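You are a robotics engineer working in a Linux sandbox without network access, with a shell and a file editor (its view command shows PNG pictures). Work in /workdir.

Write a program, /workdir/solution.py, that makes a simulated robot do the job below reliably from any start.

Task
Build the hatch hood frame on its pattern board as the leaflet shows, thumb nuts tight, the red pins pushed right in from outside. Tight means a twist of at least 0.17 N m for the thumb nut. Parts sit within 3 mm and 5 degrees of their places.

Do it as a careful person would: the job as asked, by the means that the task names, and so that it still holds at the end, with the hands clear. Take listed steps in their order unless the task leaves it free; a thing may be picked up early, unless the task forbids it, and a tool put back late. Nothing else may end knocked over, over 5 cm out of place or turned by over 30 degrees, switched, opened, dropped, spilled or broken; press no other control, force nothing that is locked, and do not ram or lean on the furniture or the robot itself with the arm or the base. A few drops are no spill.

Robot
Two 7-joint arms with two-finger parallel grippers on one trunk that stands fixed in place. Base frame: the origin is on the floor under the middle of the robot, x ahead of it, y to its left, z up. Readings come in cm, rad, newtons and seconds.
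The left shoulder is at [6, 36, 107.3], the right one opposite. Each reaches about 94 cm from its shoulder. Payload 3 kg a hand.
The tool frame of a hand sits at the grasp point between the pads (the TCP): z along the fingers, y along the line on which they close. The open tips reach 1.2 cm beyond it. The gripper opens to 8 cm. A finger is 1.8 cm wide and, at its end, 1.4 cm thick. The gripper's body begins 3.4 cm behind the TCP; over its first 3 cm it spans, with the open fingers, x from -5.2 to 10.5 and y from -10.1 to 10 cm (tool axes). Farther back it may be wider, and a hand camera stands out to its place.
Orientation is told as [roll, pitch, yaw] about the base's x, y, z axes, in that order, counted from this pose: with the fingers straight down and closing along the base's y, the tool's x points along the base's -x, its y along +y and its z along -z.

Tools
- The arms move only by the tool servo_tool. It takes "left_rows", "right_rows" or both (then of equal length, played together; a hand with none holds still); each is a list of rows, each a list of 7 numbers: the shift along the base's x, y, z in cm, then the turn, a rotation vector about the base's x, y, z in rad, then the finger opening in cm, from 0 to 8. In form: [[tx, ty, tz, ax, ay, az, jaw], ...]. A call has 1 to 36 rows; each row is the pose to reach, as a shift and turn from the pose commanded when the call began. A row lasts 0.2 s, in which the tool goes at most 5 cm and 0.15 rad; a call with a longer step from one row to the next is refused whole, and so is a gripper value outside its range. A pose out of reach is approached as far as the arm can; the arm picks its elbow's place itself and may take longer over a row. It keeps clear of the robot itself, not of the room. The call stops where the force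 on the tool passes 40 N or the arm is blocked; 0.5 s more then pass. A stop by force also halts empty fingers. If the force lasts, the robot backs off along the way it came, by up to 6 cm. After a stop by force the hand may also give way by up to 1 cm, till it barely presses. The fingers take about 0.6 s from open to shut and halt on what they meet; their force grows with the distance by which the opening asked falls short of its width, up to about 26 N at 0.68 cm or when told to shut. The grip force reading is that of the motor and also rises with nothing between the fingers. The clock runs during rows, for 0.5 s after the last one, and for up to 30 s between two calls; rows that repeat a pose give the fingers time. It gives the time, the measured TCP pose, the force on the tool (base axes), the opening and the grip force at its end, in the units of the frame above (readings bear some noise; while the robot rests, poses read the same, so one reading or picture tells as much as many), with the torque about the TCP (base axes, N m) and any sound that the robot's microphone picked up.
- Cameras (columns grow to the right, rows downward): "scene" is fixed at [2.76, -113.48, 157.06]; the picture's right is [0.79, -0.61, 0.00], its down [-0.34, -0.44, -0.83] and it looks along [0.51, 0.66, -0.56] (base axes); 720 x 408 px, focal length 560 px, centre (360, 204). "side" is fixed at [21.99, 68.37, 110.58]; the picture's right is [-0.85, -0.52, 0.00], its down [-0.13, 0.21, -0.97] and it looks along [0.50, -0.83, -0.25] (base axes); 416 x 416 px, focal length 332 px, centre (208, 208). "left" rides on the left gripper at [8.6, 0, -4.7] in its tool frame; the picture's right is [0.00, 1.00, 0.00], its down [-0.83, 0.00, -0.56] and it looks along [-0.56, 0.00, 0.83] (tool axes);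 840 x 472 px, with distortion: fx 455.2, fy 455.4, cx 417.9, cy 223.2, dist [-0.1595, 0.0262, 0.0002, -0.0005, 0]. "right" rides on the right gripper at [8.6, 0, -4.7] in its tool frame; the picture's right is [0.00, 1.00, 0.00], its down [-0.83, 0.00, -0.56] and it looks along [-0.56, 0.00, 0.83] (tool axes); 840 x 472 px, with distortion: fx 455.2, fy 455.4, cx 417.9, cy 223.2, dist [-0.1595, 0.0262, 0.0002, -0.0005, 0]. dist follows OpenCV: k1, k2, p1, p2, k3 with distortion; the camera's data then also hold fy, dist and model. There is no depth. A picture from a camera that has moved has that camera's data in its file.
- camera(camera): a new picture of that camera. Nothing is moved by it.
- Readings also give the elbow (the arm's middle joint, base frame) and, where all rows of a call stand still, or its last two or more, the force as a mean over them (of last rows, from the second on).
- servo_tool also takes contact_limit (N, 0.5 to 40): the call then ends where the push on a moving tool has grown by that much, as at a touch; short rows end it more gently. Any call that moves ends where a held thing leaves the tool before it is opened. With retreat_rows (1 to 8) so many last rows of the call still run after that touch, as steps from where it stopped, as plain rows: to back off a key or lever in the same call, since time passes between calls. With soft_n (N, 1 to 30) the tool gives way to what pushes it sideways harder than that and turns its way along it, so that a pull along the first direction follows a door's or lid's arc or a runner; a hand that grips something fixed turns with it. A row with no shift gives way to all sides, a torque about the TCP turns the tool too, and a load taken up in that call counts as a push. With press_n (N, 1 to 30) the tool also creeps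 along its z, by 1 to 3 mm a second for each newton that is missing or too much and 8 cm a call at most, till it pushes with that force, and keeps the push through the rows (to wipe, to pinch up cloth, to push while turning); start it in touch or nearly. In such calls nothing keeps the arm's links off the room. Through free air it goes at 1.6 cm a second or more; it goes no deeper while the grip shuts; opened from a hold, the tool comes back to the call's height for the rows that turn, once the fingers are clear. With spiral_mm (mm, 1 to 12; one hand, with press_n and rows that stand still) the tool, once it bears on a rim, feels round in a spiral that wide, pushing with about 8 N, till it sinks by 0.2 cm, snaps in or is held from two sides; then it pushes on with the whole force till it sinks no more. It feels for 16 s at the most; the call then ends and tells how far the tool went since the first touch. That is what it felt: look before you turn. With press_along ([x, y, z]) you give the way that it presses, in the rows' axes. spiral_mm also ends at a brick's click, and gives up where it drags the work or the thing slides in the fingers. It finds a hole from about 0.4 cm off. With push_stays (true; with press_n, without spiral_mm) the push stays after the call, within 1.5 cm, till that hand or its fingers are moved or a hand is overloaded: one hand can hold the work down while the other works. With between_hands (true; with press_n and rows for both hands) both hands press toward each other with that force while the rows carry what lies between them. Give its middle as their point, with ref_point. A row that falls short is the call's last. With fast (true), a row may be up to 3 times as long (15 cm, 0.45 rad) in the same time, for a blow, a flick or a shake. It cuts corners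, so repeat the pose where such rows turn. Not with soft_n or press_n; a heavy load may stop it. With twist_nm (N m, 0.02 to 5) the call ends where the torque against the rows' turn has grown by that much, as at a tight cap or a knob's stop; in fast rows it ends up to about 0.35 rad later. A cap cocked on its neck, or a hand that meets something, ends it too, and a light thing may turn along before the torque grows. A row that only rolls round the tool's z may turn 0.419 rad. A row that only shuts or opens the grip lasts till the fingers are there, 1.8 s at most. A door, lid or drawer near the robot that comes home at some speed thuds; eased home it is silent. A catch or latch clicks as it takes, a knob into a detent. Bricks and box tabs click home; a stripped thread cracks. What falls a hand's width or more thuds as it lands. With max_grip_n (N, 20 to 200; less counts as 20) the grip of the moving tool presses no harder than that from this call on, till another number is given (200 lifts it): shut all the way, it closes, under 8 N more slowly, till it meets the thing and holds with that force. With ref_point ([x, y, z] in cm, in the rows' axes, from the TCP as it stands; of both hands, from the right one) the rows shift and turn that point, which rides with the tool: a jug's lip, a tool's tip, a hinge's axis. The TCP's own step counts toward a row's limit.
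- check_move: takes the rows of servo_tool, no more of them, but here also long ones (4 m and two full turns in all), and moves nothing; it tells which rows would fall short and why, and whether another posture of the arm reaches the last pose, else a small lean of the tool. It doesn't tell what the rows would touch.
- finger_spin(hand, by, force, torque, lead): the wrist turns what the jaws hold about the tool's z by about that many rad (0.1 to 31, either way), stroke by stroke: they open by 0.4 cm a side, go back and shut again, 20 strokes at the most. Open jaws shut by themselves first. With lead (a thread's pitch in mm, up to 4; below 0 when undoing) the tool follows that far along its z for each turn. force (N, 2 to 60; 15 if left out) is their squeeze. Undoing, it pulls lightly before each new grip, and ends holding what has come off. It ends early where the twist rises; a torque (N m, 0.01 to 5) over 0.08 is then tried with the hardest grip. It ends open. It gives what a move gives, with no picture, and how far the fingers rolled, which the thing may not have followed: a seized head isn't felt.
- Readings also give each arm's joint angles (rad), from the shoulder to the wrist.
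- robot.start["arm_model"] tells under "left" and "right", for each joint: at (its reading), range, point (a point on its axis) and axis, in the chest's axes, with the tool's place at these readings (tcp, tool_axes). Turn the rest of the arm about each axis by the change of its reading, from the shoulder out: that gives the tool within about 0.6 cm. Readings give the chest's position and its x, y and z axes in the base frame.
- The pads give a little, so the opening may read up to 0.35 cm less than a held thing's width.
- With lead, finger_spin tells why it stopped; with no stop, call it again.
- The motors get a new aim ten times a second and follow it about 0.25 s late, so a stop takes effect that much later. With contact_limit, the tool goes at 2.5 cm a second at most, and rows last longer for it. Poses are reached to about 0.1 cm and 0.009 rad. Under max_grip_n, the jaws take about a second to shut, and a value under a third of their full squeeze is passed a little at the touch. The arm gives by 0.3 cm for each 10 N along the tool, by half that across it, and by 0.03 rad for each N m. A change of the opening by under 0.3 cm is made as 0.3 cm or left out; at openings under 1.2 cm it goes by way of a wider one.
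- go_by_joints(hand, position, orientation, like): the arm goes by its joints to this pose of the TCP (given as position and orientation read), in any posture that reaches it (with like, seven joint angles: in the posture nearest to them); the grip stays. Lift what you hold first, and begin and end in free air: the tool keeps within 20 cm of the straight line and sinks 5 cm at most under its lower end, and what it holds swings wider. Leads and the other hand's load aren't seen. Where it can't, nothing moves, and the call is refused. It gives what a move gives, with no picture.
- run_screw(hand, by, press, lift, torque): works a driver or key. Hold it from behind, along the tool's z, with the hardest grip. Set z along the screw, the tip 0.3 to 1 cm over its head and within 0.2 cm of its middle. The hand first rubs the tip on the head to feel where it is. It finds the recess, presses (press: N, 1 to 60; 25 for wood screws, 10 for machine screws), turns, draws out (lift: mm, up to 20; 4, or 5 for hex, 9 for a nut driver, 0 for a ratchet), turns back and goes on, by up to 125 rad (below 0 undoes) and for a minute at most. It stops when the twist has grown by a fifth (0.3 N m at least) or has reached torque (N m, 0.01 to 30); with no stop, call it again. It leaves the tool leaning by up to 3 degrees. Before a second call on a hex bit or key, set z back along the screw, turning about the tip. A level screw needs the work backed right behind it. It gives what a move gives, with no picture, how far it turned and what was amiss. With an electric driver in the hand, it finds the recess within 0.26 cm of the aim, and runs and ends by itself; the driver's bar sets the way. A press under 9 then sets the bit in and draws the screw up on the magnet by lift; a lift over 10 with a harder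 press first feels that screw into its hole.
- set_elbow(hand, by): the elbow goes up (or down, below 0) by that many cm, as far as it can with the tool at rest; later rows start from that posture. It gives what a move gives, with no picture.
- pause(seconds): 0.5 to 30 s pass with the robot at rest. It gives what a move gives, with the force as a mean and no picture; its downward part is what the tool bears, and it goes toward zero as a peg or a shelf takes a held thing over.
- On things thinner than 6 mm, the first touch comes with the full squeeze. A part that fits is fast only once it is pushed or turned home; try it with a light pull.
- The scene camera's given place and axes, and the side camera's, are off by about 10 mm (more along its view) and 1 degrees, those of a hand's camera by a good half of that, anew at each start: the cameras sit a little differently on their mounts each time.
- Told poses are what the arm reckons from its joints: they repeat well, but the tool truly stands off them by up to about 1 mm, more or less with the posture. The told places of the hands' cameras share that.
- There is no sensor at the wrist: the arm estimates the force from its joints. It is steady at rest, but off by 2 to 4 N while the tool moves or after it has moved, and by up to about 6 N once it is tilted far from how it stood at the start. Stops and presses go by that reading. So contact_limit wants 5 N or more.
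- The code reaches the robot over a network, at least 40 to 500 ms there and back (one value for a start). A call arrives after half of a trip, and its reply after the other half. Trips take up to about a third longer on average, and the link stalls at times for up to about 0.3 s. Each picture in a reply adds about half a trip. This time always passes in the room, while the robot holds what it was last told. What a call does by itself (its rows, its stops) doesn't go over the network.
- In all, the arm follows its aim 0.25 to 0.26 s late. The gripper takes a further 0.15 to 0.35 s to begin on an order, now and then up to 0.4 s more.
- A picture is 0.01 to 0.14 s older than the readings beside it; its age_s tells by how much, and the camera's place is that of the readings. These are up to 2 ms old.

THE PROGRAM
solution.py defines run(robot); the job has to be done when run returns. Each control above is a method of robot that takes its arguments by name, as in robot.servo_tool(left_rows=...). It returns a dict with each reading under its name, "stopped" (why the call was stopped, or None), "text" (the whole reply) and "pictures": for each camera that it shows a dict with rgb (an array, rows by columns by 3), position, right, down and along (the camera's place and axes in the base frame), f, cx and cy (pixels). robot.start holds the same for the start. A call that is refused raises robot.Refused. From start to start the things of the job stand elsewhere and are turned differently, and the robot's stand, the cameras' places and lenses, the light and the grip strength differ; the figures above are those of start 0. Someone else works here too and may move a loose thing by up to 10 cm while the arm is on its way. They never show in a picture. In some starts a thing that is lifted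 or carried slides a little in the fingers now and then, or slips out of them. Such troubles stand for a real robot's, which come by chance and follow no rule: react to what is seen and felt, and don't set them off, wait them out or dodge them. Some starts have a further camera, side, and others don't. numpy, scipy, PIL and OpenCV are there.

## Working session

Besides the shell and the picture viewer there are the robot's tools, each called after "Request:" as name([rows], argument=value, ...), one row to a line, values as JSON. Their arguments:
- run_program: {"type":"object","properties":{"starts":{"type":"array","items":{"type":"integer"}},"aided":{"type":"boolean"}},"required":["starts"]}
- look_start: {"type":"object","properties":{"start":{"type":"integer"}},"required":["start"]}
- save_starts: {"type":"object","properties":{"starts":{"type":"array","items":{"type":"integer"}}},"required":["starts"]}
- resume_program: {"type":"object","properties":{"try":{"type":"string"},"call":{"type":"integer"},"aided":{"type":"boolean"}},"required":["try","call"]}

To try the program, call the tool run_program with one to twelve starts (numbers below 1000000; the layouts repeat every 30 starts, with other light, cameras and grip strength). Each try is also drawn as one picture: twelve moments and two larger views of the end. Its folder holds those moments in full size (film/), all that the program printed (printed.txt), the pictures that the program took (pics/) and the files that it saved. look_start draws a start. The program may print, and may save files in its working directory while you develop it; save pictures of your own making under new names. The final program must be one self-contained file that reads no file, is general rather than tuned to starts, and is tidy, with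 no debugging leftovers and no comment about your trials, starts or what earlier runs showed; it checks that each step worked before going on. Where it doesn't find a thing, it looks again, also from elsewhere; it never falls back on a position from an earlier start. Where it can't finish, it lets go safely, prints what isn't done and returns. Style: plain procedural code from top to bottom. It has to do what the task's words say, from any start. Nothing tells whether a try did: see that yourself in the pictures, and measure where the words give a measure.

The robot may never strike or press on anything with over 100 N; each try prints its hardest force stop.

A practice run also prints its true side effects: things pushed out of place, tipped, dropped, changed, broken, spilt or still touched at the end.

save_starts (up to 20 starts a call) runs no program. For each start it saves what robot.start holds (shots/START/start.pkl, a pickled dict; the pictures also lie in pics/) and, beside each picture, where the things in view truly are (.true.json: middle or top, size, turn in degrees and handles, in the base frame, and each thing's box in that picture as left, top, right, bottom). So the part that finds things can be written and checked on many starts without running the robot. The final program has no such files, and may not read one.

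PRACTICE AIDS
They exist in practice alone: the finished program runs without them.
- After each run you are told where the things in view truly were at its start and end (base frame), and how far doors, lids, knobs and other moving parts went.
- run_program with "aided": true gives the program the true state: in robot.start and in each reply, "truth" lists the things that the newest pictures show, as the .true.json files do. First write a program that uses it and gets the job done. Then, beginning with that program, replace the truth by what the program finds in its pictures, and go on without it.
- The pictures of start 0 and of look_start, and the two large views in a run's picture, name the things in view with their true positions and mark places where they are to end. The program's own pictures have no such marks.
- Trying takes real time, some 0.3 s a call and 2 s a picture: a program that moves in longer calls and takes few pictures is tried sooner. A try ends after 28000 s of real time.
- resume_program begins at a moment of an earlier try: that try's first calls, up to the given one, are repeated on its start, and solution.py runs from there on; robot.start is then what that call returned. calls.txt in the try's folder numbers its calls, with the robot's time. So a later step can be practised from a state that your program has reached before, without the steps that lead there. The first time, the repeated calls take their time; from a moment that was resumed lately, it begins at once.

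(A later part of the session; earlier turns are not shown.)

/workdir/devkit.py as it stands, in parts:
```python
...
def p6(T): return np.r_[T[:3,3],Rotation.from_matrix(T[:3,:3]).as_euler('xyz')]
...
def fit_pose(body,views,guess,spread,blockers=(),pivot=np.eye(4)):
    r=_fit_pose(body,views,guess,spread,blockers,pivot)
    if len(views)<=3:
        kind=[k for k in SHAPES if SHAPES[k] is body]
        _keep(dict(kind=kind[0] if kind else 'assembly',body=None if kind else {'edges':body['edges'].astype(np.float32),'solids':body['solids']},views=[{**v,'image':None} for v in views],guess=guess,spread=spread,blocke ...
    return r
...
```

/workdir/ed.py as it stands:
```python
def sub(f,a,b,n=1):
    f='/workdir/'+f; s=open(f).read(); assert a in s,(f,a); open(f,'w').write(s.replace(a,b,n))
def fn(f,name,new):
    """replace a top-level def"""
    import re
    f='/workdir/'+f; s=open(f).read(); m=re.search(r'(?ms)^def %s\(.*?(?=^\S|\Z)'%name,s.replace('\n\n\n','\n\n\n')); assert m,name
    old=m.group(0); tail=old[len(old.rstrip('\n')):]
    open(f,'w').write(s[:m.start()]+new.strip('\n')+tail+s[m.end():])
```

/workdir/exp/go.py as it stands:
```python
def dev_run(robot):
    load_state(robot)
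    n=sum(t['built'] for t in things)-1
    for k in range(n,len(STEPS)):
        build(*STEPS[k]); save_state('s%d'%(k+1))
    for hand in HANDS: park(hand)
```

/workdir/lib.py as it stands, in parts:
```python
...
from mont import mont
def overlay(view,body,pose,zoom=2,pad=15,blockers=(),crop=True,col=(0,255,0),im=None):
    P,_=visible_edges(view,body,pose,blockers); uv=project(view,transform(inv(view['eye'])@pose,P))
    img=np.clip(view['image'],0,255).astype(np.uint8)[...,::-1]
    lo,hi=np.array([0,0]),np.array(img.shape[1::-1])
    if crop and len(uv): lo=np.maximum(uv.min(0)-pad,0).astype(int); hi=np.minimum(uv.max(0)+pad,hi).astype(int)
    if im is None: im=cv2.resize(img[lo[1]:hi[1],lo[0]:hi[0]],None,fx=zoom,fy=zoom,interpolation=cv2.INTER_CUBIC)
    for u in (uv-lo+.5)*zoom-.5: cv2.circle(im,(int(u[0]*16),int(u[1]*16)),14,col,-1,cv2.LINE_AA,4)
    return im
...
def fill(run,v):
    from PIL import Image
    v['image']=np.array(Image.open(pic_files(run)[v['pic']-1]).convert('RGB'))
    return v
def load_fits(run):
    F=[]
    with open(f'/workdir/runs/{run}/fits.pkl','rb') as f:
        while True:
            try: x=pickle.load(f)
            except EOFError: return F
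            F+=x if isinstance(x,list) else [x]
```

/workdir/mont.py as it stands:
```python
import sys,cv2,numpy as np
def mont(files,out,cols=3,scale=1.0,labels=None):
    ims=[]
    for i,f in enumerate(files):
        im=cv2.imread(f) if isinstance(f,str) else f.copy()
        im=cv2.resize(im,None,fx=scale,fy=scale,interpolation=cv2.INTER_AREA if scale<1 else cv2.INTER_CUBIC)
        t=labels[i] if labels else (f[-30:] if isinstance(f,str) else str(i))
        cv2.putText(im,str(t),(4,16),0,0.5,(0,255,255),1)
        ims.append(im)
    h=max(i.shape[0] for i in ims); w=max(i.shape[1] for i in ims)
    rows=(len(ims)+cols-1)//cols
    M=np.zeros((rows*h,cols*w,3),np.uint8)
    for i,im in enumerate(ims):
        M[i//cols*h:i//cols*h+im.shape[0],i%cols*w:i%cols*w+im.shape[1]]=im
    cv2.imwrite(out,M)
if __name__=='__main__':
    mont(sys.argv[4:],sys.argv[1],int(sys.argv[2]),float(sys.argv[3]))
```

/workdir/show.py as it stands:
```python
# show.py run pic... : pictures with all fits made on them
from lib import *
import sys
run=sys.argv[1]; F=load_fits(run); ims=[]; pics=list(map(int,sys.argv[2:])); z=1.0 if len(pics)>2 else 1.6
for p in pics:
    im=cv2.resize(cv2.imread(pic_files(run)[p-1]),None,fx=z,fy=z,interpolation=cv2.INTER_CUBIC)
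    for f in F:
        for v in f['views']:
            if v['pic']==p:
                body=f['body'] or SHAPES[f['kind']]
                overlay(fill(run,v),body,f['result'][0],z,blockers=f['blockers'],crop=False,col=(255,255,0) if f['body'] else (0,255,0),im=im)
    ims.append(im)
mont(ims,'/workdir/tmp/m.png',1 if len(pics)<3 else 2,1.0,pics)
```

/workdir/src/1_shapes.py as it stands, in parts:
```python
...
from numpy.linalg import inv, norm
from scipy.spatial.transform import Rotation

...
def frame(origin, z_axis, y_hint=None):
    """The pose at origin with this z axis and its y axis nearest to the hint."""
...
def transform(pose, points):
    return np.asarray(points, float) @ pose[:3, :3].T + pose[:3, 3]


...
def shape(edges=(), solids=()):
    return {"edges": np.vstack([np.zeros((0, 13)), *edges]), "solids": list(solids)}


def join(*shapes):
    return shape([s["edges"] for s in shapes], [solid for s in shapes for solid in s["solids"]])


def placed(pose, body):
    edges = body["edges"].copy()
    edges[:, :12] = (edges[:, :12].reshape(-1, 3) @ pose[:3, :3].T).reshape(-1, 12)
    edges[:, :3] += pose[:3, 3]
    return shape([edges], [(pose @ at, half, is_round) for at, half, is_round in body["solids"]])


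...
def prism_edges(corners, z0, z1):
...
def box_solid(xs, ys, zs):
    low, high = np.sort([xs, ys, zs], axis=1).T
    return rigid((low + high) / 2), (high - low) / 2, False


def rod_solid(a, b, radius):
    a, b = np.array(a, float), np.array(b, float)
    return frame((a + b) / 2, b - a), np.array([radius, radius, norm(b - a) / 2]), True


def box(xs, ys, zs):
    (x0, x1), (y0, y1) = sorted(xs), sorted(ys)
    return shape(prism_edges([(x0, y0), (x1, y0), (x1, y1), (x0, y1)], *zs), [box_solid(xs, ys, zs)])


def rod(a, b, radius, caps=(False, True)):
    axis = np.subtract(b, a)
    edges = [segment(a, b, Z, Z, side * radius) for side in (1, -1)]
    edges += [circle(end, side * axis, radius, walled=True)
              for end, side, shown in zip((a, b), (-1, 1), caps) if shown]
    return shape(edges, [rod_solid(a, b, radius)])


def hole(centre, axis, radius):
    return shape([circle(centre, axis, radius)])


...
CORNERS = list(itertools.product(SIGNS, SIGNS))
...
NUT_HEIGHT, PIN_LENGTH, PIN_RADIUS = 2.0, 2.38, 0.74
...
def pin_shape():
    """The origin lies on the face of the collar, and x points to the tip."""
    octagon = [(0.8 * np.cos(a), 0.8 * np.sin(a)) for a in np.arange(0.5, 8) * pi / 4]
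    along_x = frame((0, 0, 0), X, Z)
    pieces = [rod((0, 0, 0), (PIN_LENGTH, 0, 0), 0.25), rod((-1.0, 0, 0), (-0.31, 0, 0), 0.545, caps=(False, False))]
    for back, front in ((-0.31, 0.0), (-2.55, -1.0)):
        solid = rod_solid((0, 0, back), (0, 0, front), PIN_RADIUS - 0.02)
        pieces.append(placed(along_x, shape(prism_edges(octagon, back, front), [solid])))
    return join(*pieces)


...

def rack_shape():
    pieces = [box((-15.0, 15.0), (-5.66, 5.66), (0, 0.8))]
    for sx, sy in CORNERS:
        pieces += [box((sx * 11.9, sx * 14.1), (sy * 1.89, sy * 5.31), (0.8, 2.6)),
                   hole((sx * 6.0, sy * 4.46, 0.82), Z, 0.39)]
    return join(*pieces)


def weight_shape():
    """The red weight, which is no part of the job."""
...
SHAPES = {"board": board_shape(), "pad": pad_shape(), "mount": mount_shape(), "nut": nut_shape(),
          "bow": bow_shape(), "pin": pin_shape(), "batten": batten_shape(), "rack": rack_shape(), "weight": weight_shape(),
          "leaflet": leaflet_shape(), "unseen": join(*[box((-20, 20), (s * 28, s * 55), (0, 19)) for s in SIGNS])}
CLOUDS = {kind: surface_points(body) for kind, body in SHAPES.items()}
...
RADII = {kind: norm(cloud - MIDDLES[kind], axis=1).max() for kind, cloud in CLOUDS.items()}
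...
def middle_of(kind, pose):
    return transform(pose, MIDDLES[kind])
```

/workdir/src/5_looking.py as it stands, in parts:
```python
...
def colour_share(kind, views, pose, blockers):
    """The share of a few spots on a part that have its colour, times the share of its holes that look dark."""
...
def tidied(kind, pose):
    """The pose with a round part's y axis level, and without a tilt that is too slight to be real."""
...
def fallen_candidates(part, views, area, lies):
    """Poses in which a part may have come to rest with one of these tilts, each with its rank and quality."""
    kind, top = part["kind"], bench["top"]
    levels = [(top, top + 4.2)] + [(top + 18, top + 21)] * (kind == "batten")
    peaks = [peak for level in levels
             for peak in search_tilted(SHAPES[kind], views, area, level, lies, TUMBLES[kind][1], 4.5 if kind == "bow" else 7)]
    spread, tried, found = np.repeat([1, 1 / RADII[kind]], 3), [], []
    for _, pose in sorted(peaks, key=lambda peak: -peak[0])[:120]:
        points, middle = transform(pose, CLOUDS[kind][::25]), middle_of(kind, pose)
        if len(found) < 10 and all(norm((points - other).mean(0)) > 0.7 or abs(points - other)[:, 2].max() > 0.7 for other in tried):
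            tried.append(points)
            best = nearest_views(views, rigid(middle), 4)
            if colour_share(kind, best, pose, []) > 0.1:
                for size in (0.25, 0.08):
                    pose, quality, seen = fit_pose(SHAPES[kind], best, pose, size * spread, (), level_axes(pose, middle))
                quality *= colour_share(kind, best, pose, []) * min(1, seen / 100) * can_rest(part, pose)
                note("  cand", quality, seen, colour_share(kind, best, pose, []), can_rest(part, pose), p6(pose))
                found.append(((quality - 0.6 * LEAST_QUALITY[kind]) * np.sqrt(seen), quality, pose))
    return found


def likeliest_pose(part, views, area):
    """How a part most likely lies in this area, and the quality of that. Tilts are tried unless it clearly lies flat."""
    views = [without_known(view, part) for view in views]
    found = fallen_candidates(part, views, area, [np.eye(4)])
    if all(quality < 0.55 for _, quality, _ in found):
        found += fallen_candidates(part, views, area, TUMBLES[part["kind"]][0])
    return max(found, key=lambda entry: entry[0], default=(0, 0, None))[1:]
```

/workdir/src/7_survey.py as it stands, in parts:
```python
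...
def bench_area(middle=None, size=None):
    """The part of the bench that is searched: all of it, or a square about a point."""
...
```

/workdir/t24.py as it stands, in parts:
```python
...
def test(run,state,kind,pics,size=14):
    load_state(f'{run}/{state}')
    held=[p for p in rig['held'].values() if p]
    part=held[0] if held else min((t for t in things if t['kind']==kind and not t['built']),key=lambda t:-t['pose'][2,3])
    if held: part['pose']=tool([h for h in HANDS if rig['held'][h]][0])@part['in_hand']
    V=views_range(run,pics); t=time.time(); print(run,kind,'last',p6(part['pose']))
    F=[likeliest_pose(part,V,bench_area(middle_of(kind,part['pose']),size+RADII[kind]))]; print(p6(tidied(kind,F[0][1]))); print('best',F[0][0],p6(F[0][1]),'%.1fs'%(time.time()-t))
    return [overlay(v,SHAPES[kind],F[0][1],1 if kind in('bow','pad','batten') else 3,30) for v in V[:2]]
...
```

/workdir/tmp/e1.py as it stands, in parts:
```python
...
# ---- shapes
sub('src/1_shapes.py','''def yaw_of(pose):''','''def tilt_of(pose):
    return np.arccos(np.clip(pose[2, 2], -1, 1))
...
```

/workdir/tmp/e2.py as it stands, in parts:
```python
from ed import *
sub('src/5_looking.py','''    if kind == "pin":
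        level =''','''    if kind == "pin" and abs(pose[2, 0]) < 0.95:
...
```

```bash
cd /workdir && export OMP_NUM_THREADS=1 OPENBLAS_NUM_THREADS=1; python t24.py | head -24; cat tmp/t8.txt; ls runs/016_start12/pics | sed -n 20,26p; python show.py 016_start12 12 13
```

```text
015_start5 nut last [ 80.098 -22.339  80.1     0.      0.001   0.   ]
  cand 0.022 238 0.143 True [ 90.934 -22.326  73.688   0.063  -0.082   1.497]
  cand 0.03 254 0.154 True [ 91.165 -21.064  74.129  -0.004  -0.059   2.75 ]
  cand 0.276 384 0.938 True [ 75.76  -17.369  77.32   -3.098  -0.095  -0.144]
  cand 0.271 380 1.0 True [ 76.106 -17.034  77.569  -2.977   0.143   2.346]
  cand 0.013 374 0.143 True [ 87.845 -21.373  78.544   0.072   1.49   -1.55 ]
  cand 0.056 456 0.312 True [ 91.037 -19.127  76.41    3.077   1.474  -0.061]
  cand 0.022 238 0.143 True [ 90.934 -22.326  73.688   0.063  -0.082   1.497]
  cand 0.03 254 0.154 True [ 91.165 -21.064  74.129  -0.004  -0.059   2.75 ]
  cand 0.035 332 0.231 True [ 88.894 -23.714  77.544  -1.258   1.543  -2.794]
  cand 0.0 449 0.25 False [ 87.476 -20.23   77.831   0.22    1.167  -1.511]
  cand 0.02 447 0.267 True [ 87.941 -22.6    76.546   0.234   0.233   1.744]
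  cand 0.006 480 0.25 True [ 86.005 -24.007  78.033   0.067   0.246  -0.538]
[ 75.76  -17.369  77.103  -3.098  -0.095  -0.144]
best 0.27607947421471707 [ 75.76  -17.369  77.32   -3.098  -0.095  -0.144] 4.4s
016_start1 mount last [ 69.918 -23.617  76.713  -0.015  -0.002  -3.109]
  cand 0.418 1390 1.0 True [ 70.482 -23.591  78.323  -0.007   0.291  -3.101]
  cand 0.0 360 1.0 False [ 70.342 -23.594  78.812   3.13    0.29   -3.095]
  cand 0.0 257 1.0 False [ 56.853 -39.95   81.126   3.139   0.533  -2.813]
  cand 0.42 1399 1.0 True [ 70.482 -23.596  78.337  -0.002   0.297  -3.101]
  cand 0.0 288 1.0 False [ 60.094 -38.972  82.851  -3.132   0.474  -2.676]
  cand 0.0 363 1.0 False [ 58.909 -39.723  82.433  -3.108   0.585  -2.921]
  cand 0.0 177 1.0 False [ 56.589 -40.042  81.627   3.132   0.37   -2.807]
  cand 0.42 1400 1.0 True [ 70.482 -23.596  78.338  -0.001   0.298  -3.101]
0  | pad R ld R | mount Rw R rs R rd R | nut R R R R | bow Rw Lw | pin rs L R rs R rs R | batten R R R 38s
4  | pad R ld L | mount r Lw R R rs R | nut L R L R | bow lw Rw Lw | pin rs L rs R rs R rs R | batten R R rd R 54s
018_right.png
021_right.json
021_right.png
023_right.json
023_right.png
028_left.json
028_left.png
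```

View /workdir/tmp/m.png

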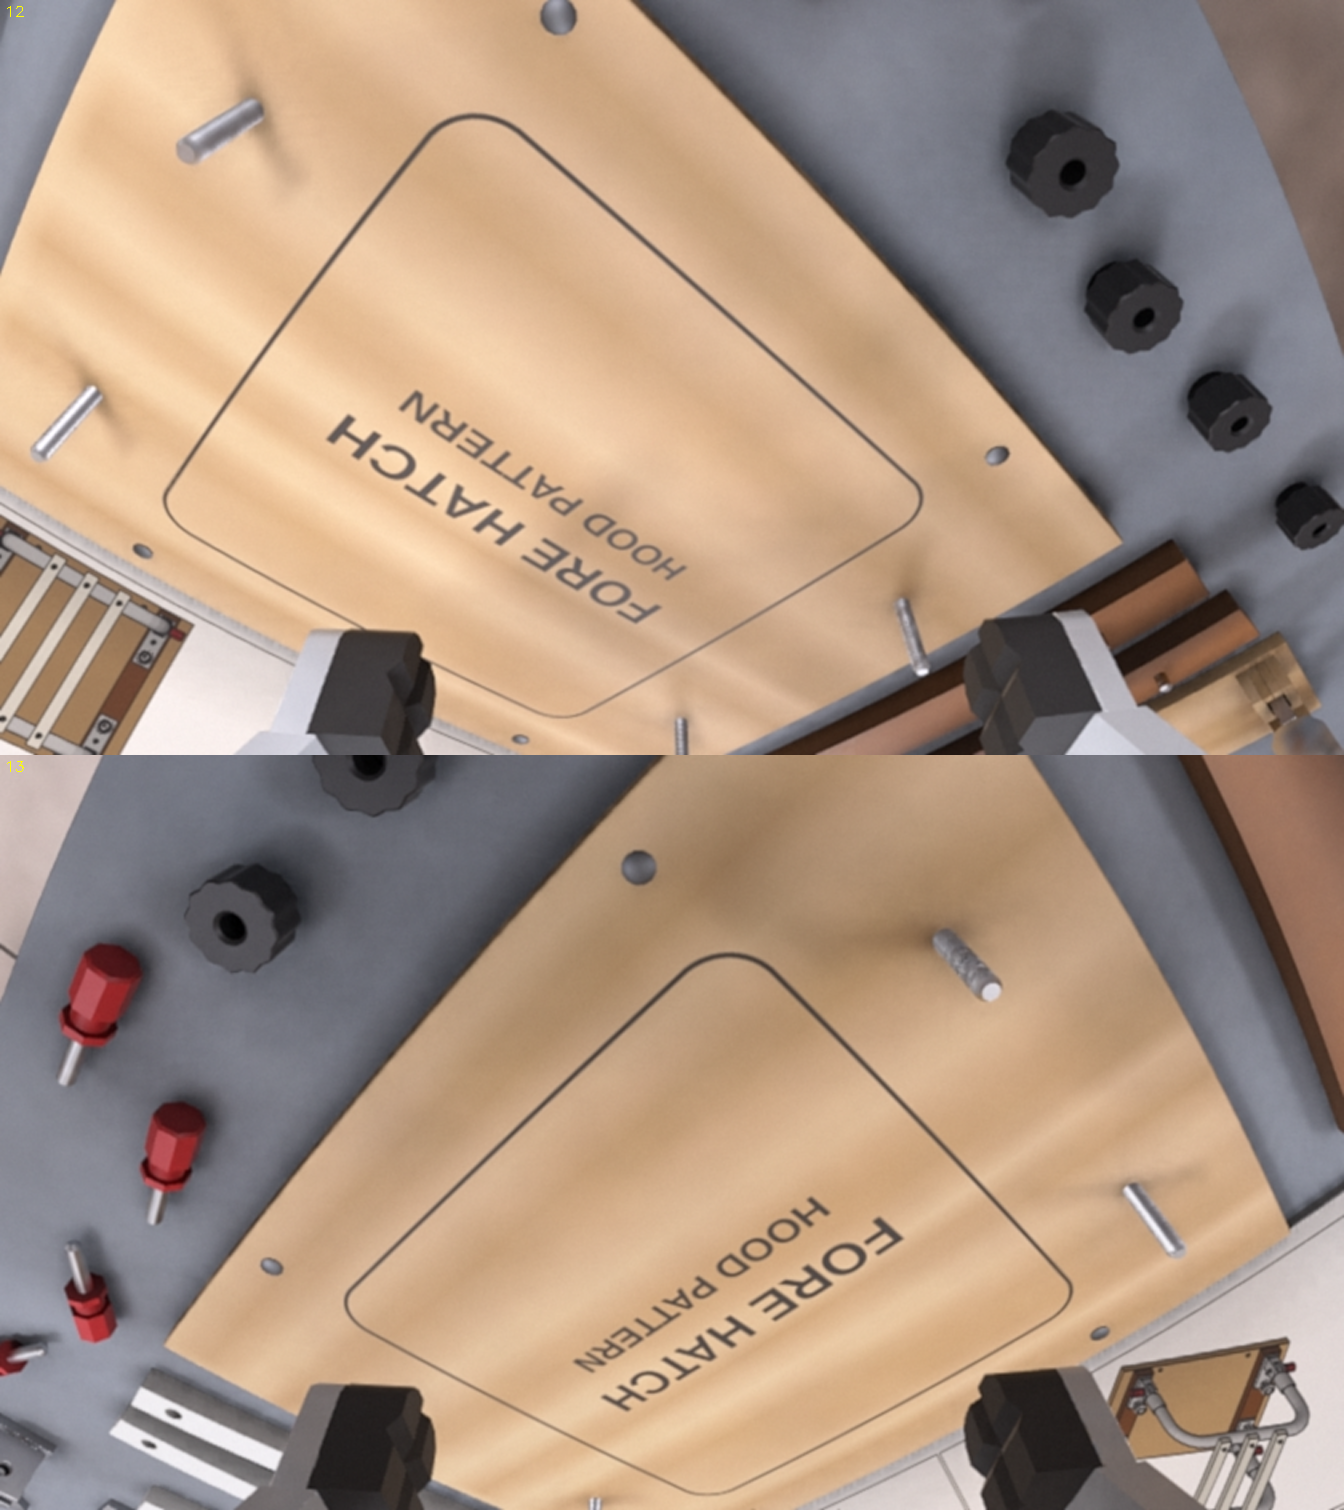

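```bash
cd /workdir && cat > tmp/e3.py <<'E'
from ed import *
fn('src/1_shapes.py','rack_shape','''
def rack_shape():
    pieces = [box((-15.0, 15.0), (-5.66, 5.66), (0, 0.8))]
    for sx, sy in CORNERS:
        xs, ys, zs = sx * np.array([11.9, 12.45, 13.55, 14.1]), sy * np.array([1.89, 2.45, 4.75, 5.31]), (0.8, 2.6)
        walls = [box_solid(*sides, zs) for k in (0, 2) for sides in ((xs[k:k + 2], ys[::3]), (xs[::3], ys[k:k + 2]))]
        pieces += [shape([box(xs[::3], ys[::3], zs)["edges"]], walls), hole((sx * 6.0, sy * 4.46, 0.82), Z, 0.39)]
    return join(*pieces)
''')
sub('src/5_looking.py','if colour_share(kind, best, pose, []) > 0.1:','if colour_share(kind, best, pose, []) > 0.3:')
sub('t24.py',"; print(p6(tidied(kind,F[0][1])));","; print('stage 2'); F=[likeliest_pose(part,V,bench_area(middle_of(kind,F[0][1]),3+RADII[kind]))]; print(p6(tidied(kind,F[0][1])));")
E
python tmp/e3.py; export OMP_NUM_THREADS=1 OPENBLAS_NUM_THREADS=1; python t24.py | grep -v 'cand 0.0'
```

```text
015_start5 nut last [ 80.098 -22.339  80.1     0.      0.001   0.   ]
  cand 0.276 384 0.938 True [ 75.76  -17.369  77.32   -3.098  -0.095  -0.144]
  cand 0.271 380 1.0 True [ 76.106 -17.034  77.569  -2.977   0.143   2.346]
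  cand 0.383 443 0.938 True [ 76.818 -17.998  75.938  -0.335   1.418   2.073]
stage 2
  cand 0.271 378 1.0 True [ 76.109 -17.033  77.566  -2.974   0.142   2.346]
  cand 0.262 355 1.0 True [ 75.919 -16.934  77.371   2.907  -0.178  -0.375]
  cand 0.384 443 0.938 True [ 76.817 -17.997  75.937  -0.235   1.423   2.173]
[ 76.817 -17.997  76.127   0.      1.427   2.411]
best 0.3836939886046279 [ 76.817 -17.997  75.937  -0.235   1.423   2.173] 5.2s
016_start1 mount last [ 69.918 -23.617  76.713  -0.015  -0.002  -3.109]
  cand 0.418 1390 1.0 True [ 70.482 -23.591  78.323  -0.007   0.291  -3.101]
  cand 0.42 1399 1.0 True [ 70.482 -23.596  78.337  -0.002   0.297  -3.101]
  cand 0.42 1400 1.0 True [ 70.482 -23.596  78.338  -0.001   0.298  -3.101]
  cand 0.42 1394 1.0 True [ 70.482 -23.597  78.336  -0.005   0.296  -3.102]
stage 2
  cand 0.183 1369 0.778 True [ 70.323 -23.532  77.838  -0.013   0.125  -3.094]
  cand 0.42 1399 1.0 True [ 70.482 -23.596  78.337  -0.002   0.297  -3.101]
  cand 0.42 1396 1.0 True [ 70.482 -23.595  78.336  -0.003   0.297  -3.101]
  cand 0.217 494 1.0 True [ 70.304 -23.597  79.205  -3.114  -0.025  -3.133]
  cand 0.178 511 1.0 True [ 64.906 -23.614  79.654   3.136   0.064   0.005]
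  cand 0.419 1396 1.0 True [ 70.482 -23.595  78.335  -0.003   0.296  -3.102]
  cand 0.42 1400 1.0 True [ 70.482 -23.597  78.338  -0.001   0.298  -3.101]
[ 70.482 -23.597  78.338  -0.001   0.298  -3.101]
best 0.41972055246546597 [ 70.482 -23.597  78.338  -0.001   0.298  -3.101] 16.8s
016_start12 bow last [73.93  32.05  77.15  -0.002  0.     1.571]
  cand 0.571 518 1.0 True [73.87  32.018 74.841 -0.003 -0.     1.57 ]
  cand 0.574 516 1.0 True [73.827 32.033 74.787  0.001 -0.001  1.569]
  cand 0.542 520 1.0 True [73.859 32.022 74.818 -0.012  0.    -1.572]
stage 2
  cand 0.539 523 1.0 True [73.867 32.019 74.818  0.011 -0.     1.57 ]
  cand 0.58 516 1.0 True [73.842 32.027 74.81   0.     0.001 -1.572]
[73.837 32.018 74.809  0.     0.    -1.572]
best 0.580194251610235 [73.842 32.027 74.81   0.     0.001 -1.572] 2.1s
```

```bash
cd /workdir && cat > tmp/e3.py <<'E'
from ed import *
f='src/5_looking.py'
sub(f,'''    spread, tried, found = np.repeat([1, 1 / RADII[kind]], 3), [], []
''','''    spread, surface, tried, found = np.repeat([1, 1 / RADII[kind]], 3), KDTree(CLOUDS[kind]), [], []
''')
sub(f,'''        points, middle = transform(pose, CLOUDS[kind][::25]), middle_of(kind, pose)
        if len(found) < 10 and all(norm((points - other).mean(0)) > 0.7 or abs(points - other)[:, 2].max() > 0.7 for other in tried):
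            tried.append(points)
''','''        if len(found) < 12 and all(surface.query(transform(inv(other) @ pose, CLOUDS[kind]))[0].max() > 0.6 for other in tried):
            tried.append(pose)
            middle = middle_of(kind, pose)
''')
sub('src/1_shapes.py','from scipy.spatial.transform','from scipy.spatial import KDTree\nfrom scipy.spatial.transform')
E
python tmp/e3.py; export OMP_NUM_THREADS=1 OPENBLAS_NUM_THREADS=1; python t24.py | grep -v 'cand 0.[01]' | head -16; sed -i 's/^    for hand in HANDS: park(hand)/    withdraw()/' exp/go.py; python build.py exp/go.py runs/015_start4/s14.pkl
```

```text
015_start5 nut last [ 80.098 -22.339  80.1     0.      0.001   0.   ]
  cand 0.276 384 0.938 True [ 75.76  -17.369  77.32   -3.098  -0.095  -0.144]
  cand 0.244 377 0.875 True [ 76.096 -17.061  77.598  -3.082   0.18    1.855]
  cand 0.383 443 0.938 True [ 76.818 -17.998  75.938  -0.335   1.418   2.073]
stage 2
  cand 0.271 378 1.0 True [ 76.109 -17.033  77.566  -2.974   0.142   2.346]
  cand 0.295 383 1.0 True [ 75.773 -17.371  77.337  -3.098   0.099  -2.397]
  cand 0.283 461 1.0 True [ 75.151 -16.527  75.994  -0.1     1.232  -0.803]
[ 75.151 -16.527  75.923   0.      1.234  -0.697]
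best 0.2831389464301955 [ 75.151 -16.527  75.994  -0.1     1.232  -0.803] 6.4s
016_start1 mount last [ 69.918 -23.617  76.713  -0.015  -0.002  -3.109]
  cand 0.418 1390 1.0 True [ 70.482 -23.591  78.323  -0.007   0.291  -3.101]
  cand 0.42 1399 1.0 True [ 70.482 -23.596  78.337  -0.002   0.297  -3.101]
  cand 0.42 1400 1.0 True [ 70.482 -23.596  78.338  -0.001   0.298  -3.101]
  cand 0.42 1399 1.0 True [ 70.482 -23.596  78.337  -0.002   0.298  -3.101]
  cand 0.42 1394 1.0 True [ 70.482 -23.597  78.336  -0.005   0.296  -3.102]
resume at call (857,)
2010 lines
```

Request:
resume_program(try="015_start4", call=857, aided=true)

```text
start 4: the program ran to its end; ended at 2387 s after 162 calls; force stops 0; side effects: none; picture: runs/018_start4/film.png
truly, at the start (base frame, cm): teak pad middle [72.7, 10.6, 75.0], turned -83.0 degrees; teak pad middle [74.0, 18.0, 75.0], turned -90.0 degrees; deck mount middle [62.7, -49.3, 75.6], turned -82.0 degrees; quick pin middle [56.9, -15.4, 74.7], turned 168.0 degrees; deck mount middle [66.4, -55.8, 75.6], turned -112.0 degrees; quick pin middle [58.4, -22.5, 74.7], turned -174.0 degrees; deck mount middle [73.4, -49.1, 75.6], turned -78.0 degrees; quick pin middle [59.9, -31.9, 74.7], turned -174.0 degrees; deck mount middle [90.3, -50.0, 75.6], turned 128.0 degrees; quick pin middle [55.6, -42.1, 74.7], turned 173.0 degrees; hood bow middle [74.0, 32.1, 83.6], turned 0.0 degrees; hood bow middle [74.0, 24.9, 83.6], turned 0.0 degrees; roof batten middle [75.3, -32.4, 74.5], turned -84.0 degrees; roof batten middle [72.9, -38.5, 74.5], turned -87.0 degrees; roof batten middle [75.4, -43.6, 74.5], turned -91.0 degrees; thumb nut middle [55.3, 7.6, 75.0], turned 99.0 degrees
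truly, at the end (base frame, cm): teak pad middle [75.8, -24.0, 76.2], turned -90.0 degrees; teak pad middle [75.8, 2.0, 76.2], turned -90.0 degrees; deck mount middle [84.2, 2.0, 78.0], turned -90.0 degrees; quick pin middle [86.7, 3.0, 78.5], turned 176.0 degrees; deck mount middle [67.3, 2.0, 78.0], turned 90.0 degrees; quick pin middle [86.9, -25.0, 78.5], turned -172.0 degrees; deck mount middle [84.4, -23.9, 78.0], turned -90.0 degrees; quick pin middle [64.8, 3.0, 78.5], turned -5.0 degrees; deck mount middle [67.3, -23.9, 78.0], turned 89.0 degrees; quick pin middle [64.8, -25.0, 78.5], turned 172.0 degrees; hood bow middle [86.8, -11.0, 85.7], turned -90.0 degrees; hood bow middle [64.8, -11.0, 85.7], turned -90.0 degrees; roof batten middle [75.3, -32.4, 74.5], turned -84.0 degrees; roof batten middle [72.9, -38.5, 74.5], turned -87.0 degrees; roof batten middle [75.4, -43.6, 74.5], turned -91.0 degrees; thumb nut middle [70.0, 2.0, 77.9], turned 62.0 degrees
Trying again, as the pin does not sit right.
Trying again, as a pin was lost.
Trying again, as a pin was lost.
Trying again, as a pin was lost.
CRASH Trouble('no way was found to fit a pin')
```

```bash
cd /workdir; grep -v 'cand 0.0' runs/018_start4/notes.txt | cut -c1-200 | head -70
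```

```text
 859   1971 p2 =====plan pin -1 1 right fit [-1.984  0.     0.836  3.142 -0.4   -0.   ] from [ 57.263 -28.647  74.734   0.      0.     -0.797] to [64.975  3.033 78.594  0.5    0.    -1.582] False
 864   1990 p3 measure pin 0.53 172 [ 0.019 -0.29   0.006  0.     0.    -0.017] near 0.53 far 0.53 colour 1.00
 866   1994 p3 feel False 0.038 [1.3 1.3 1.1]
 867   1996 p3 shut 1.39 37.8 [1.4 1.  1.1]
 872   2008 p4 anchor right 0.367 410 [-0.132 -0.078 -0.019] [-0.001  0.     0.001]
 872   2008 p4 measure pin 0.572 144 [-0.088  0.059 -0.132  0.005 -0.01  -0.006] near 0.57 far 0.56 colour 1.00
 872   2008 p4 align [-0.117 -0.087 -1.412] [ 0.006 -0.     0.01 ]
 874   2011 p5 anchor right 0.536 387 [-0.284 -0.111 -0.033] [ 0.003 -0.005  0.   ]
 874   2011 p5 measure pin 0.546 155 [-0.042  0.206  0.004  0.008 -0.004 -0.003] near 0.55 far 0.55 colour 1.00
 874   2011 p5 align [-0.179 -0.04  -0.103] [ 0.002 -0.     0.004]
 876   2013 p6 anchor right 0.541 402 [-0.283 -0.106 -0.032] [ 0.004 -0.006  0.001]
 876   2013 p6 measure pin 0.564 156 [ 0.023  0.    -0.055  0.001 -0.001 -0.   ] near 0.56 far 0.57 colour 1.00
 876   2013 p6 align [-0.027  0.023  0.048] [ 0.001 -0.     0.001]
 877   2016 p6 feel False 0.245 [ 2.5  5.2 -2. ]
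 879   2020 p6 feel False 1.105 [10.  22.6 -6.1]
 880   2021 p6 pushed 0.105
 881   2021 p7 anchor right 0.536 700 [-0.254 -0.09  -0.011] [ 0.    -0.002  0.003]
 881   2021 p7 measure pin 0.413 94 [ 0.022 -0.076 -0.007  0.001 -0.007 -0.002] near 0.41 far 0.41 colour 1.00
 881   2021 p7 seated [ 0.035 -0.083  0.092] [ 0.006 -0.     0.006]
 884   2025 p8 anchor right 0.603 632 [-0.285 -0.106 -0.025] [ 0.003 -0.005  0.003]
 884   2025 p8 measure pin 0.571 125 [-0.072 -0.102 -0.007  0.    -0.001  0.021] near 0.57 far 0.58 colour 1.00
 884   2025 p8 built pin True [ 0.084 -0.073  0.057] [ 0.017 -0.    -0.012]
 884   2025 p8 truth [86.7, 3.0, 78.5]/176.0 [86.9, -25.0, 78.5]/-172.0 [64.8, 3.0, 78.5]/-5.0 [57.4, -6.8, 74.7]/89.0
 884   2025 p8 STATE s15
 884   2025 p8 =====plan pin -1 -1 right fit [-1.984  0.     0.836  3.142 -0.4   -0.   ] from [57.555 -6.844 74.734  0.     0.    -0.037] to [ 64.751 -24.789  78.594   0.4     0.      1.557] False
 887   2033 p9 measure pin 0.537 172 [-0.227 -0.065  0.01   0.     0.     0.023] near 0.54 far 0.54 colour 1.00
 889   2038 p9 feel False 0.013 [0.7 1.  0.4]
 890   2040 p9 shut 1.39 38.0 [0.6 1.2 0.5]
 895   2059 p10 anchor right 0.45 476 [ 0.094 -0.101 -0.   ] [-0.001 -0.001  0.002]
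 895   2059 p10 measure pin 0.541 137 [ 0.058 -0.007 -0.077  0.003 -0.011 -0.001] near 0.54 far 0.54 colour 1.00
 895   2059 p10 align [ 0.023 -0.058 -1.427] [-0.01   0.     0.005]
 897   2062 p11 anchor right 0.488 471 [ 0.172 -0.112 -0.001] [0.003 0.003 0.001]
 897   2062 p11 measure pin 0.553 147 [ 0.011  0.026 -0.004  0.001 -0.002 -0.007] near 0.55 far 0.55 colour 1.00
 897   2062 p11 align [ 0.026 -0.012 -0.007] [ 0.001 -0.     0.007]
 898   2065 p11 feel False 0.07 [-4.4 -6.4 -0.1]
 899   2067 p11 feel False 0.989 [ -7.3 -23.6   0.7]
 900   2068 p11 pushed -0.011
 901   2068 p12 anchor right 0.458 595 [ 0.121 -0.125 -0.018] [0.001 0.001 0.001]
 901   2068 p12 measure pin 0.5 71 [ 0.181 -0.016  0.169 -0.002  0.116 -0.007] near 0.33 far 0.50 colour 0.67
 901   2068 p12 seated [-0.06  -0.26  -0.156] [ 0.11  -0.001 -0.032]
 904   2073 p13 anchor right 0.556 617 [ 0.13  -0.121 -0.019] [0.    0.004 0.001]
 904   2073 p13 measure pin 0.47 112 [-0.093 -0.008 -0.28  -0.003 -0.008  0.017] near 0.37 far 0.47 colour 1.00
 904   2073 p13 built pin True [0.101 0.123 0.249] [ 0.096 -0.001 -0.045]
 904   2073 p13 truth [86.7, 3.0, 78.5]/176.0 [86.9, -25.0, 78.5]/-172.0 [64.8, 3.0, 78.5]/-5.0 [64.8, -25.0, 78.5]/172.0
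 904   2073 p13 TROUBLE the pin does not sit right
 904   2073 p13 truth [86.7, 3.0, 78.5]/176.0 [86.9, -25.0, 78.5]/-172.0 [64.8, 3.0, 78.5]/-5.0 [64.8, -25.0, 78.5]/172.0
 904   2073 p13 STATE t2072
 943   2168 p31 TROUBLE a pin was lost
 943   2168 p31 truth [86.7, 3.0, 78.5]/176.0 [64.8, 3.0, 78.5]/-5.0 [64.8, -25.0, 78.5]/172.0
 943   2168 p31 STATE t2167
 981   2277 p49 TROUBLE a pin was lost
 981   2277 p49 truth [86.7, 3.0, 78.5]/176.0 [64.8, 3.0, 78.5]/-5.0 [64.8, -25.0, 78.5]/172.0
 981   2277 p49 STATE t2277
1019   2387 p67 TROUBLE a pin was lost
1019   2387 p67 truth [86.7, 3.0, 78.5]/176.0 [64.8, 3.0, 78.5]/-5.0 [64.8, -25.0, 78.5]/172.0
1019   2387 p67 STATE t2386
1019   2387 p67 CRASH Traceback (most recent call last):
  File "solution.py", line 1999, in run
    try: dev_run(rec)
         ~~~~~~~^^^^^
  File "solution.py", line 2008, in dev_run
    build(*STEPS[k]); save_state('s%d'%(k+1))
    ~~~~~^^^^^^^^^^^
  File "solution.py", line 1905, in build
    raise Trouble(f"no way was found to fit a {kind}")
<run_path>.Trouble: no way was found to fit a pin

1019   2387 p67 STATE crash
1019   2387 p67 cpu {'OPENBLAS_NUM_THREADS': '1', 'OMP_NUM_THREADS': '1'} 2 107.374 MB 274
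```

```bash
cd /workdir && cat > t26.py <<'E'
from lib import *
import sys
run=sys.argv[1]; F=load_fits(run); ims=[]
for f in F:
    if f['kind']==sys.argv[2] and f['call'] in map(int,sys.argv[3:]):
        last=f
        v=fill(run,dict(f['views'][0])); im=overlay(v,SHAPES[f['kind']],f['result'][0],int(__import__('os').environ.get('ZOOM',4)),40,f['blockers']); 
        cv2.putText(im,'%d q%.2f'%(f['call'],f['result'][1]),(5,40),0,0.6,(0,255,255),1); ims.append(im); print(f['call'],p6(f['result'][0]),f['result'][1:])
mont(ims,'tmp/m.png',4)
E
python t26.py 018_start4 pin 881 884 901 904
```

```text
881 [64.941  3.116 78.502  0.514 -0.006 -1.588] (0.41291597726656276, 94)
881 [64.942  3.118 78.498  0.513 -0.006 -1.588] (0.4138074969464832, 94)
884 [64.891  3.106 78.537  0.514 -0.017 -1.57 ] (0.5712017597538002, 125)
884 [64.961  3.149 78.423  0.511 -0.024 -1.569] (0.5793568737457843, 134)
901 [ 64.716 -24.756  78.659   0.41    0.009   1.561] (0.3278215767951288, 90)
901 [ 64.811 -24.529  78.749   0.405   0.11    1.59 ] (0.5000951872422802, 71)
904 [ 64.756 -24.751  78.587   0.407   0.105   1.602] (0.3693452443120573, 107)
904 [ 64.65  -24.912  78.345   0.404   0.096   1.603] (0.4703242816625769, 112)
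```

View /workdir/tmp/m.png

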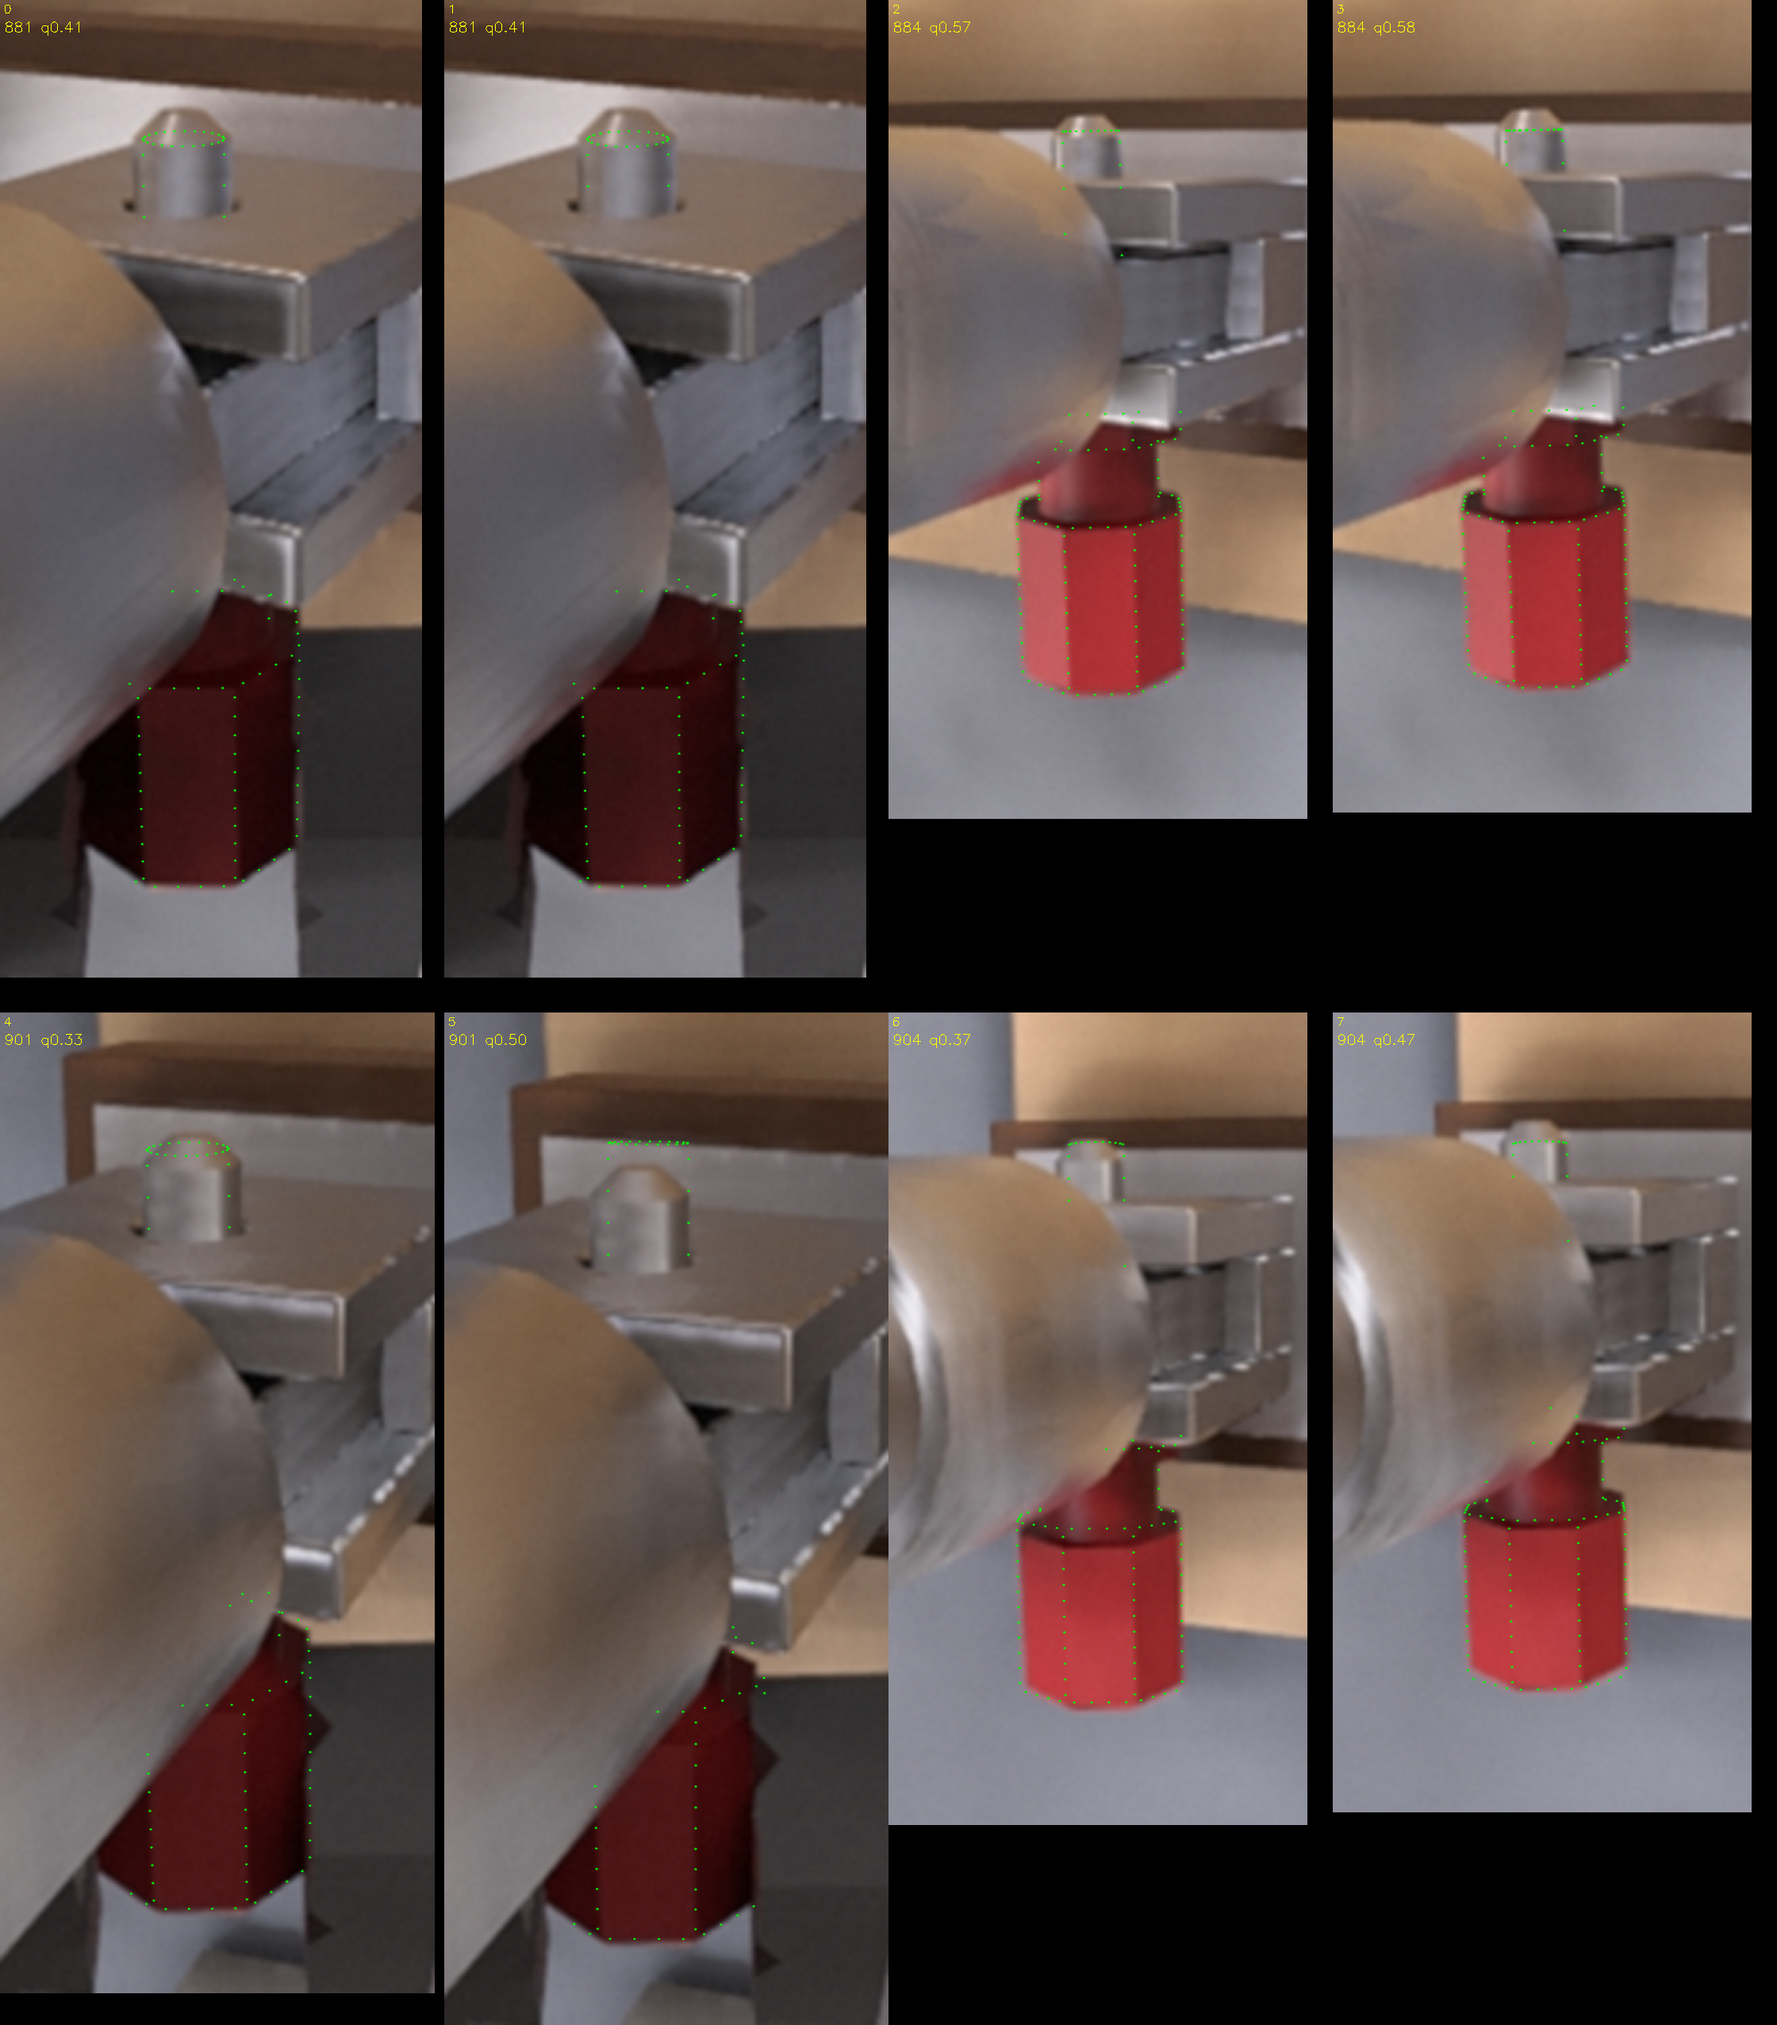

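```bash
cd /workdir && grep cand runs/018_start4/notes.txt | cut -c1-200 | head -8; cat > tmp/e3.py <<'E'
from ed import *
sub('src/1_shapes.py','''    pieces = [rod((0, 0, 0), (PIN_LENGTH, 0, 0), 0.25), rod((-1.0, 0, 0), (-0.31, 0, 0), 0.545, caps=(False, False))]
''','''    pieces = [rod((0, 0, 0), (PIN_LENGTH, 0, 0), 0.3, caps=(False, False)), hole((PIN_LENGTH + 0.2, 0, 0), X, 0.12),
              rod((-1.0, 0, 0), (-0.31, 0, 0), 0.545, caps=(False, False))]
''')
E
cat > t27.py <<'E'
from lib import *
import sys
R=[('018_start4',),('015_start4',),('015_start6',)]
D=[]
for (run,) in R:
    F=[f for f in load_fits(run) if f['kind']=='pin' and len(f['views'])==1 and f['result'][1]>0.45][::2]
    D+=[(run,f) for f in F]
print(len(D))
def mk(r,L,tip,rt,cap):
    octagon = [(0.8 * np.cos(a), 0.8 * np.sin(a)) for a in np.arange(0.5, 8) * pi / 4]
    along_x = frame((0, 0, 0), X, Z)
    pieces = [rod((0, 0, 0), (L, 0, 0), r, caps=(False,cap)), rod((-1.0, 0, 0), (-0.31, 0, 0), 0.545, caps=(False, False))]
    if tip: pieces+=[hole((L+tip,0,0),X,rt)]
    for back, front in ((-0.31, 0.0), (-2.55, -1.0)):
        pieces.append(placed(along_x, shape(prism_edges(octagon, back, front), [rod_solid((0, 0, back), (0, 0, front), PIN_RADIUS - 0.02)])))
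    return join(*pieces)
V=[]
for run,f in D[::2]:
    v=dict(f['views'][0]); v.setdefault('open',None); V.append((fill(run,v),f))
for args in [(.25,2.38,0,0,True),(.28,2.38,0,0,False),(.3,2.38,0,0,False),(.32,2.38,0,0,False),(.3,2.38,0,0,True),(.3,2.3,0,0,True),(.3,2.22,0,0,True),(.3,2.3,.1,.13,False),(.3,2.3,.2,.13,False),(.3,2.3,.3,.13,False)]:
    b=mk(*args); r=[fit_pose(b,[v],f['result'][0],[.03,.03,.03,.01,.01,.01],f['blockers']) for v,f in V]
    print(args,np.mean([x[1] for x in r]).round(3),np.mean([x[1]*x[2] for x in r]).round(1))
b=mk(.3,2.3,.2,.13,True)
mont([overlay(v,b,f['result'][0],4,20,f['blockers']) for v,f in V[:12]],'tmp/m.png',6)
E
export OMP_NUM_THREADS=1 OPENBLAS_NUM_THREADS=1; python t27.py
```

```text
 913   2100 p17   cand 0.0 202 0.0 False [ 87.699 -20.694  78.879  -0.019  -0.783  -2.378]
 913   2100 p17   cand 0.0 126 0.0 False [ 87.273 -20.771  78.134  -0.033  -0.483  -2.462]
44
(0.25, 2.38, 0, 0, True) 0.539 75.4
(0.28, 2.38, 0, 0, False) 0.559 71.6
(0.3, 2.38, 0, 0, False) 0.568 72.8
(0.32, 2.38, 0, 0, False) 0.551 70.6
(0.3, 2.38, 0, 0, True) 0.554 77.5
(0.3, 2.3, 0, 0, True) 0.516 75.4
(0.3, 2.22, 0, 0, True) 0.508 74.7
(0.3, 2.3, 0.1, 0.13, False) 0.566 75.9
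(0.3, 2.3, 0.2, 0.13, False) 0.534 74.0
(0.3, 2.3, 0.3, 0.13, False) 0.542 74.4
```

View /workdir/tmp/m.png

```text
read_image /workdir/tmp/m.png failed: ret.returncode=1, ret.stderr=b'convert: the picture is 5160x2376 pixels; each side may be at most 4096\n'
```

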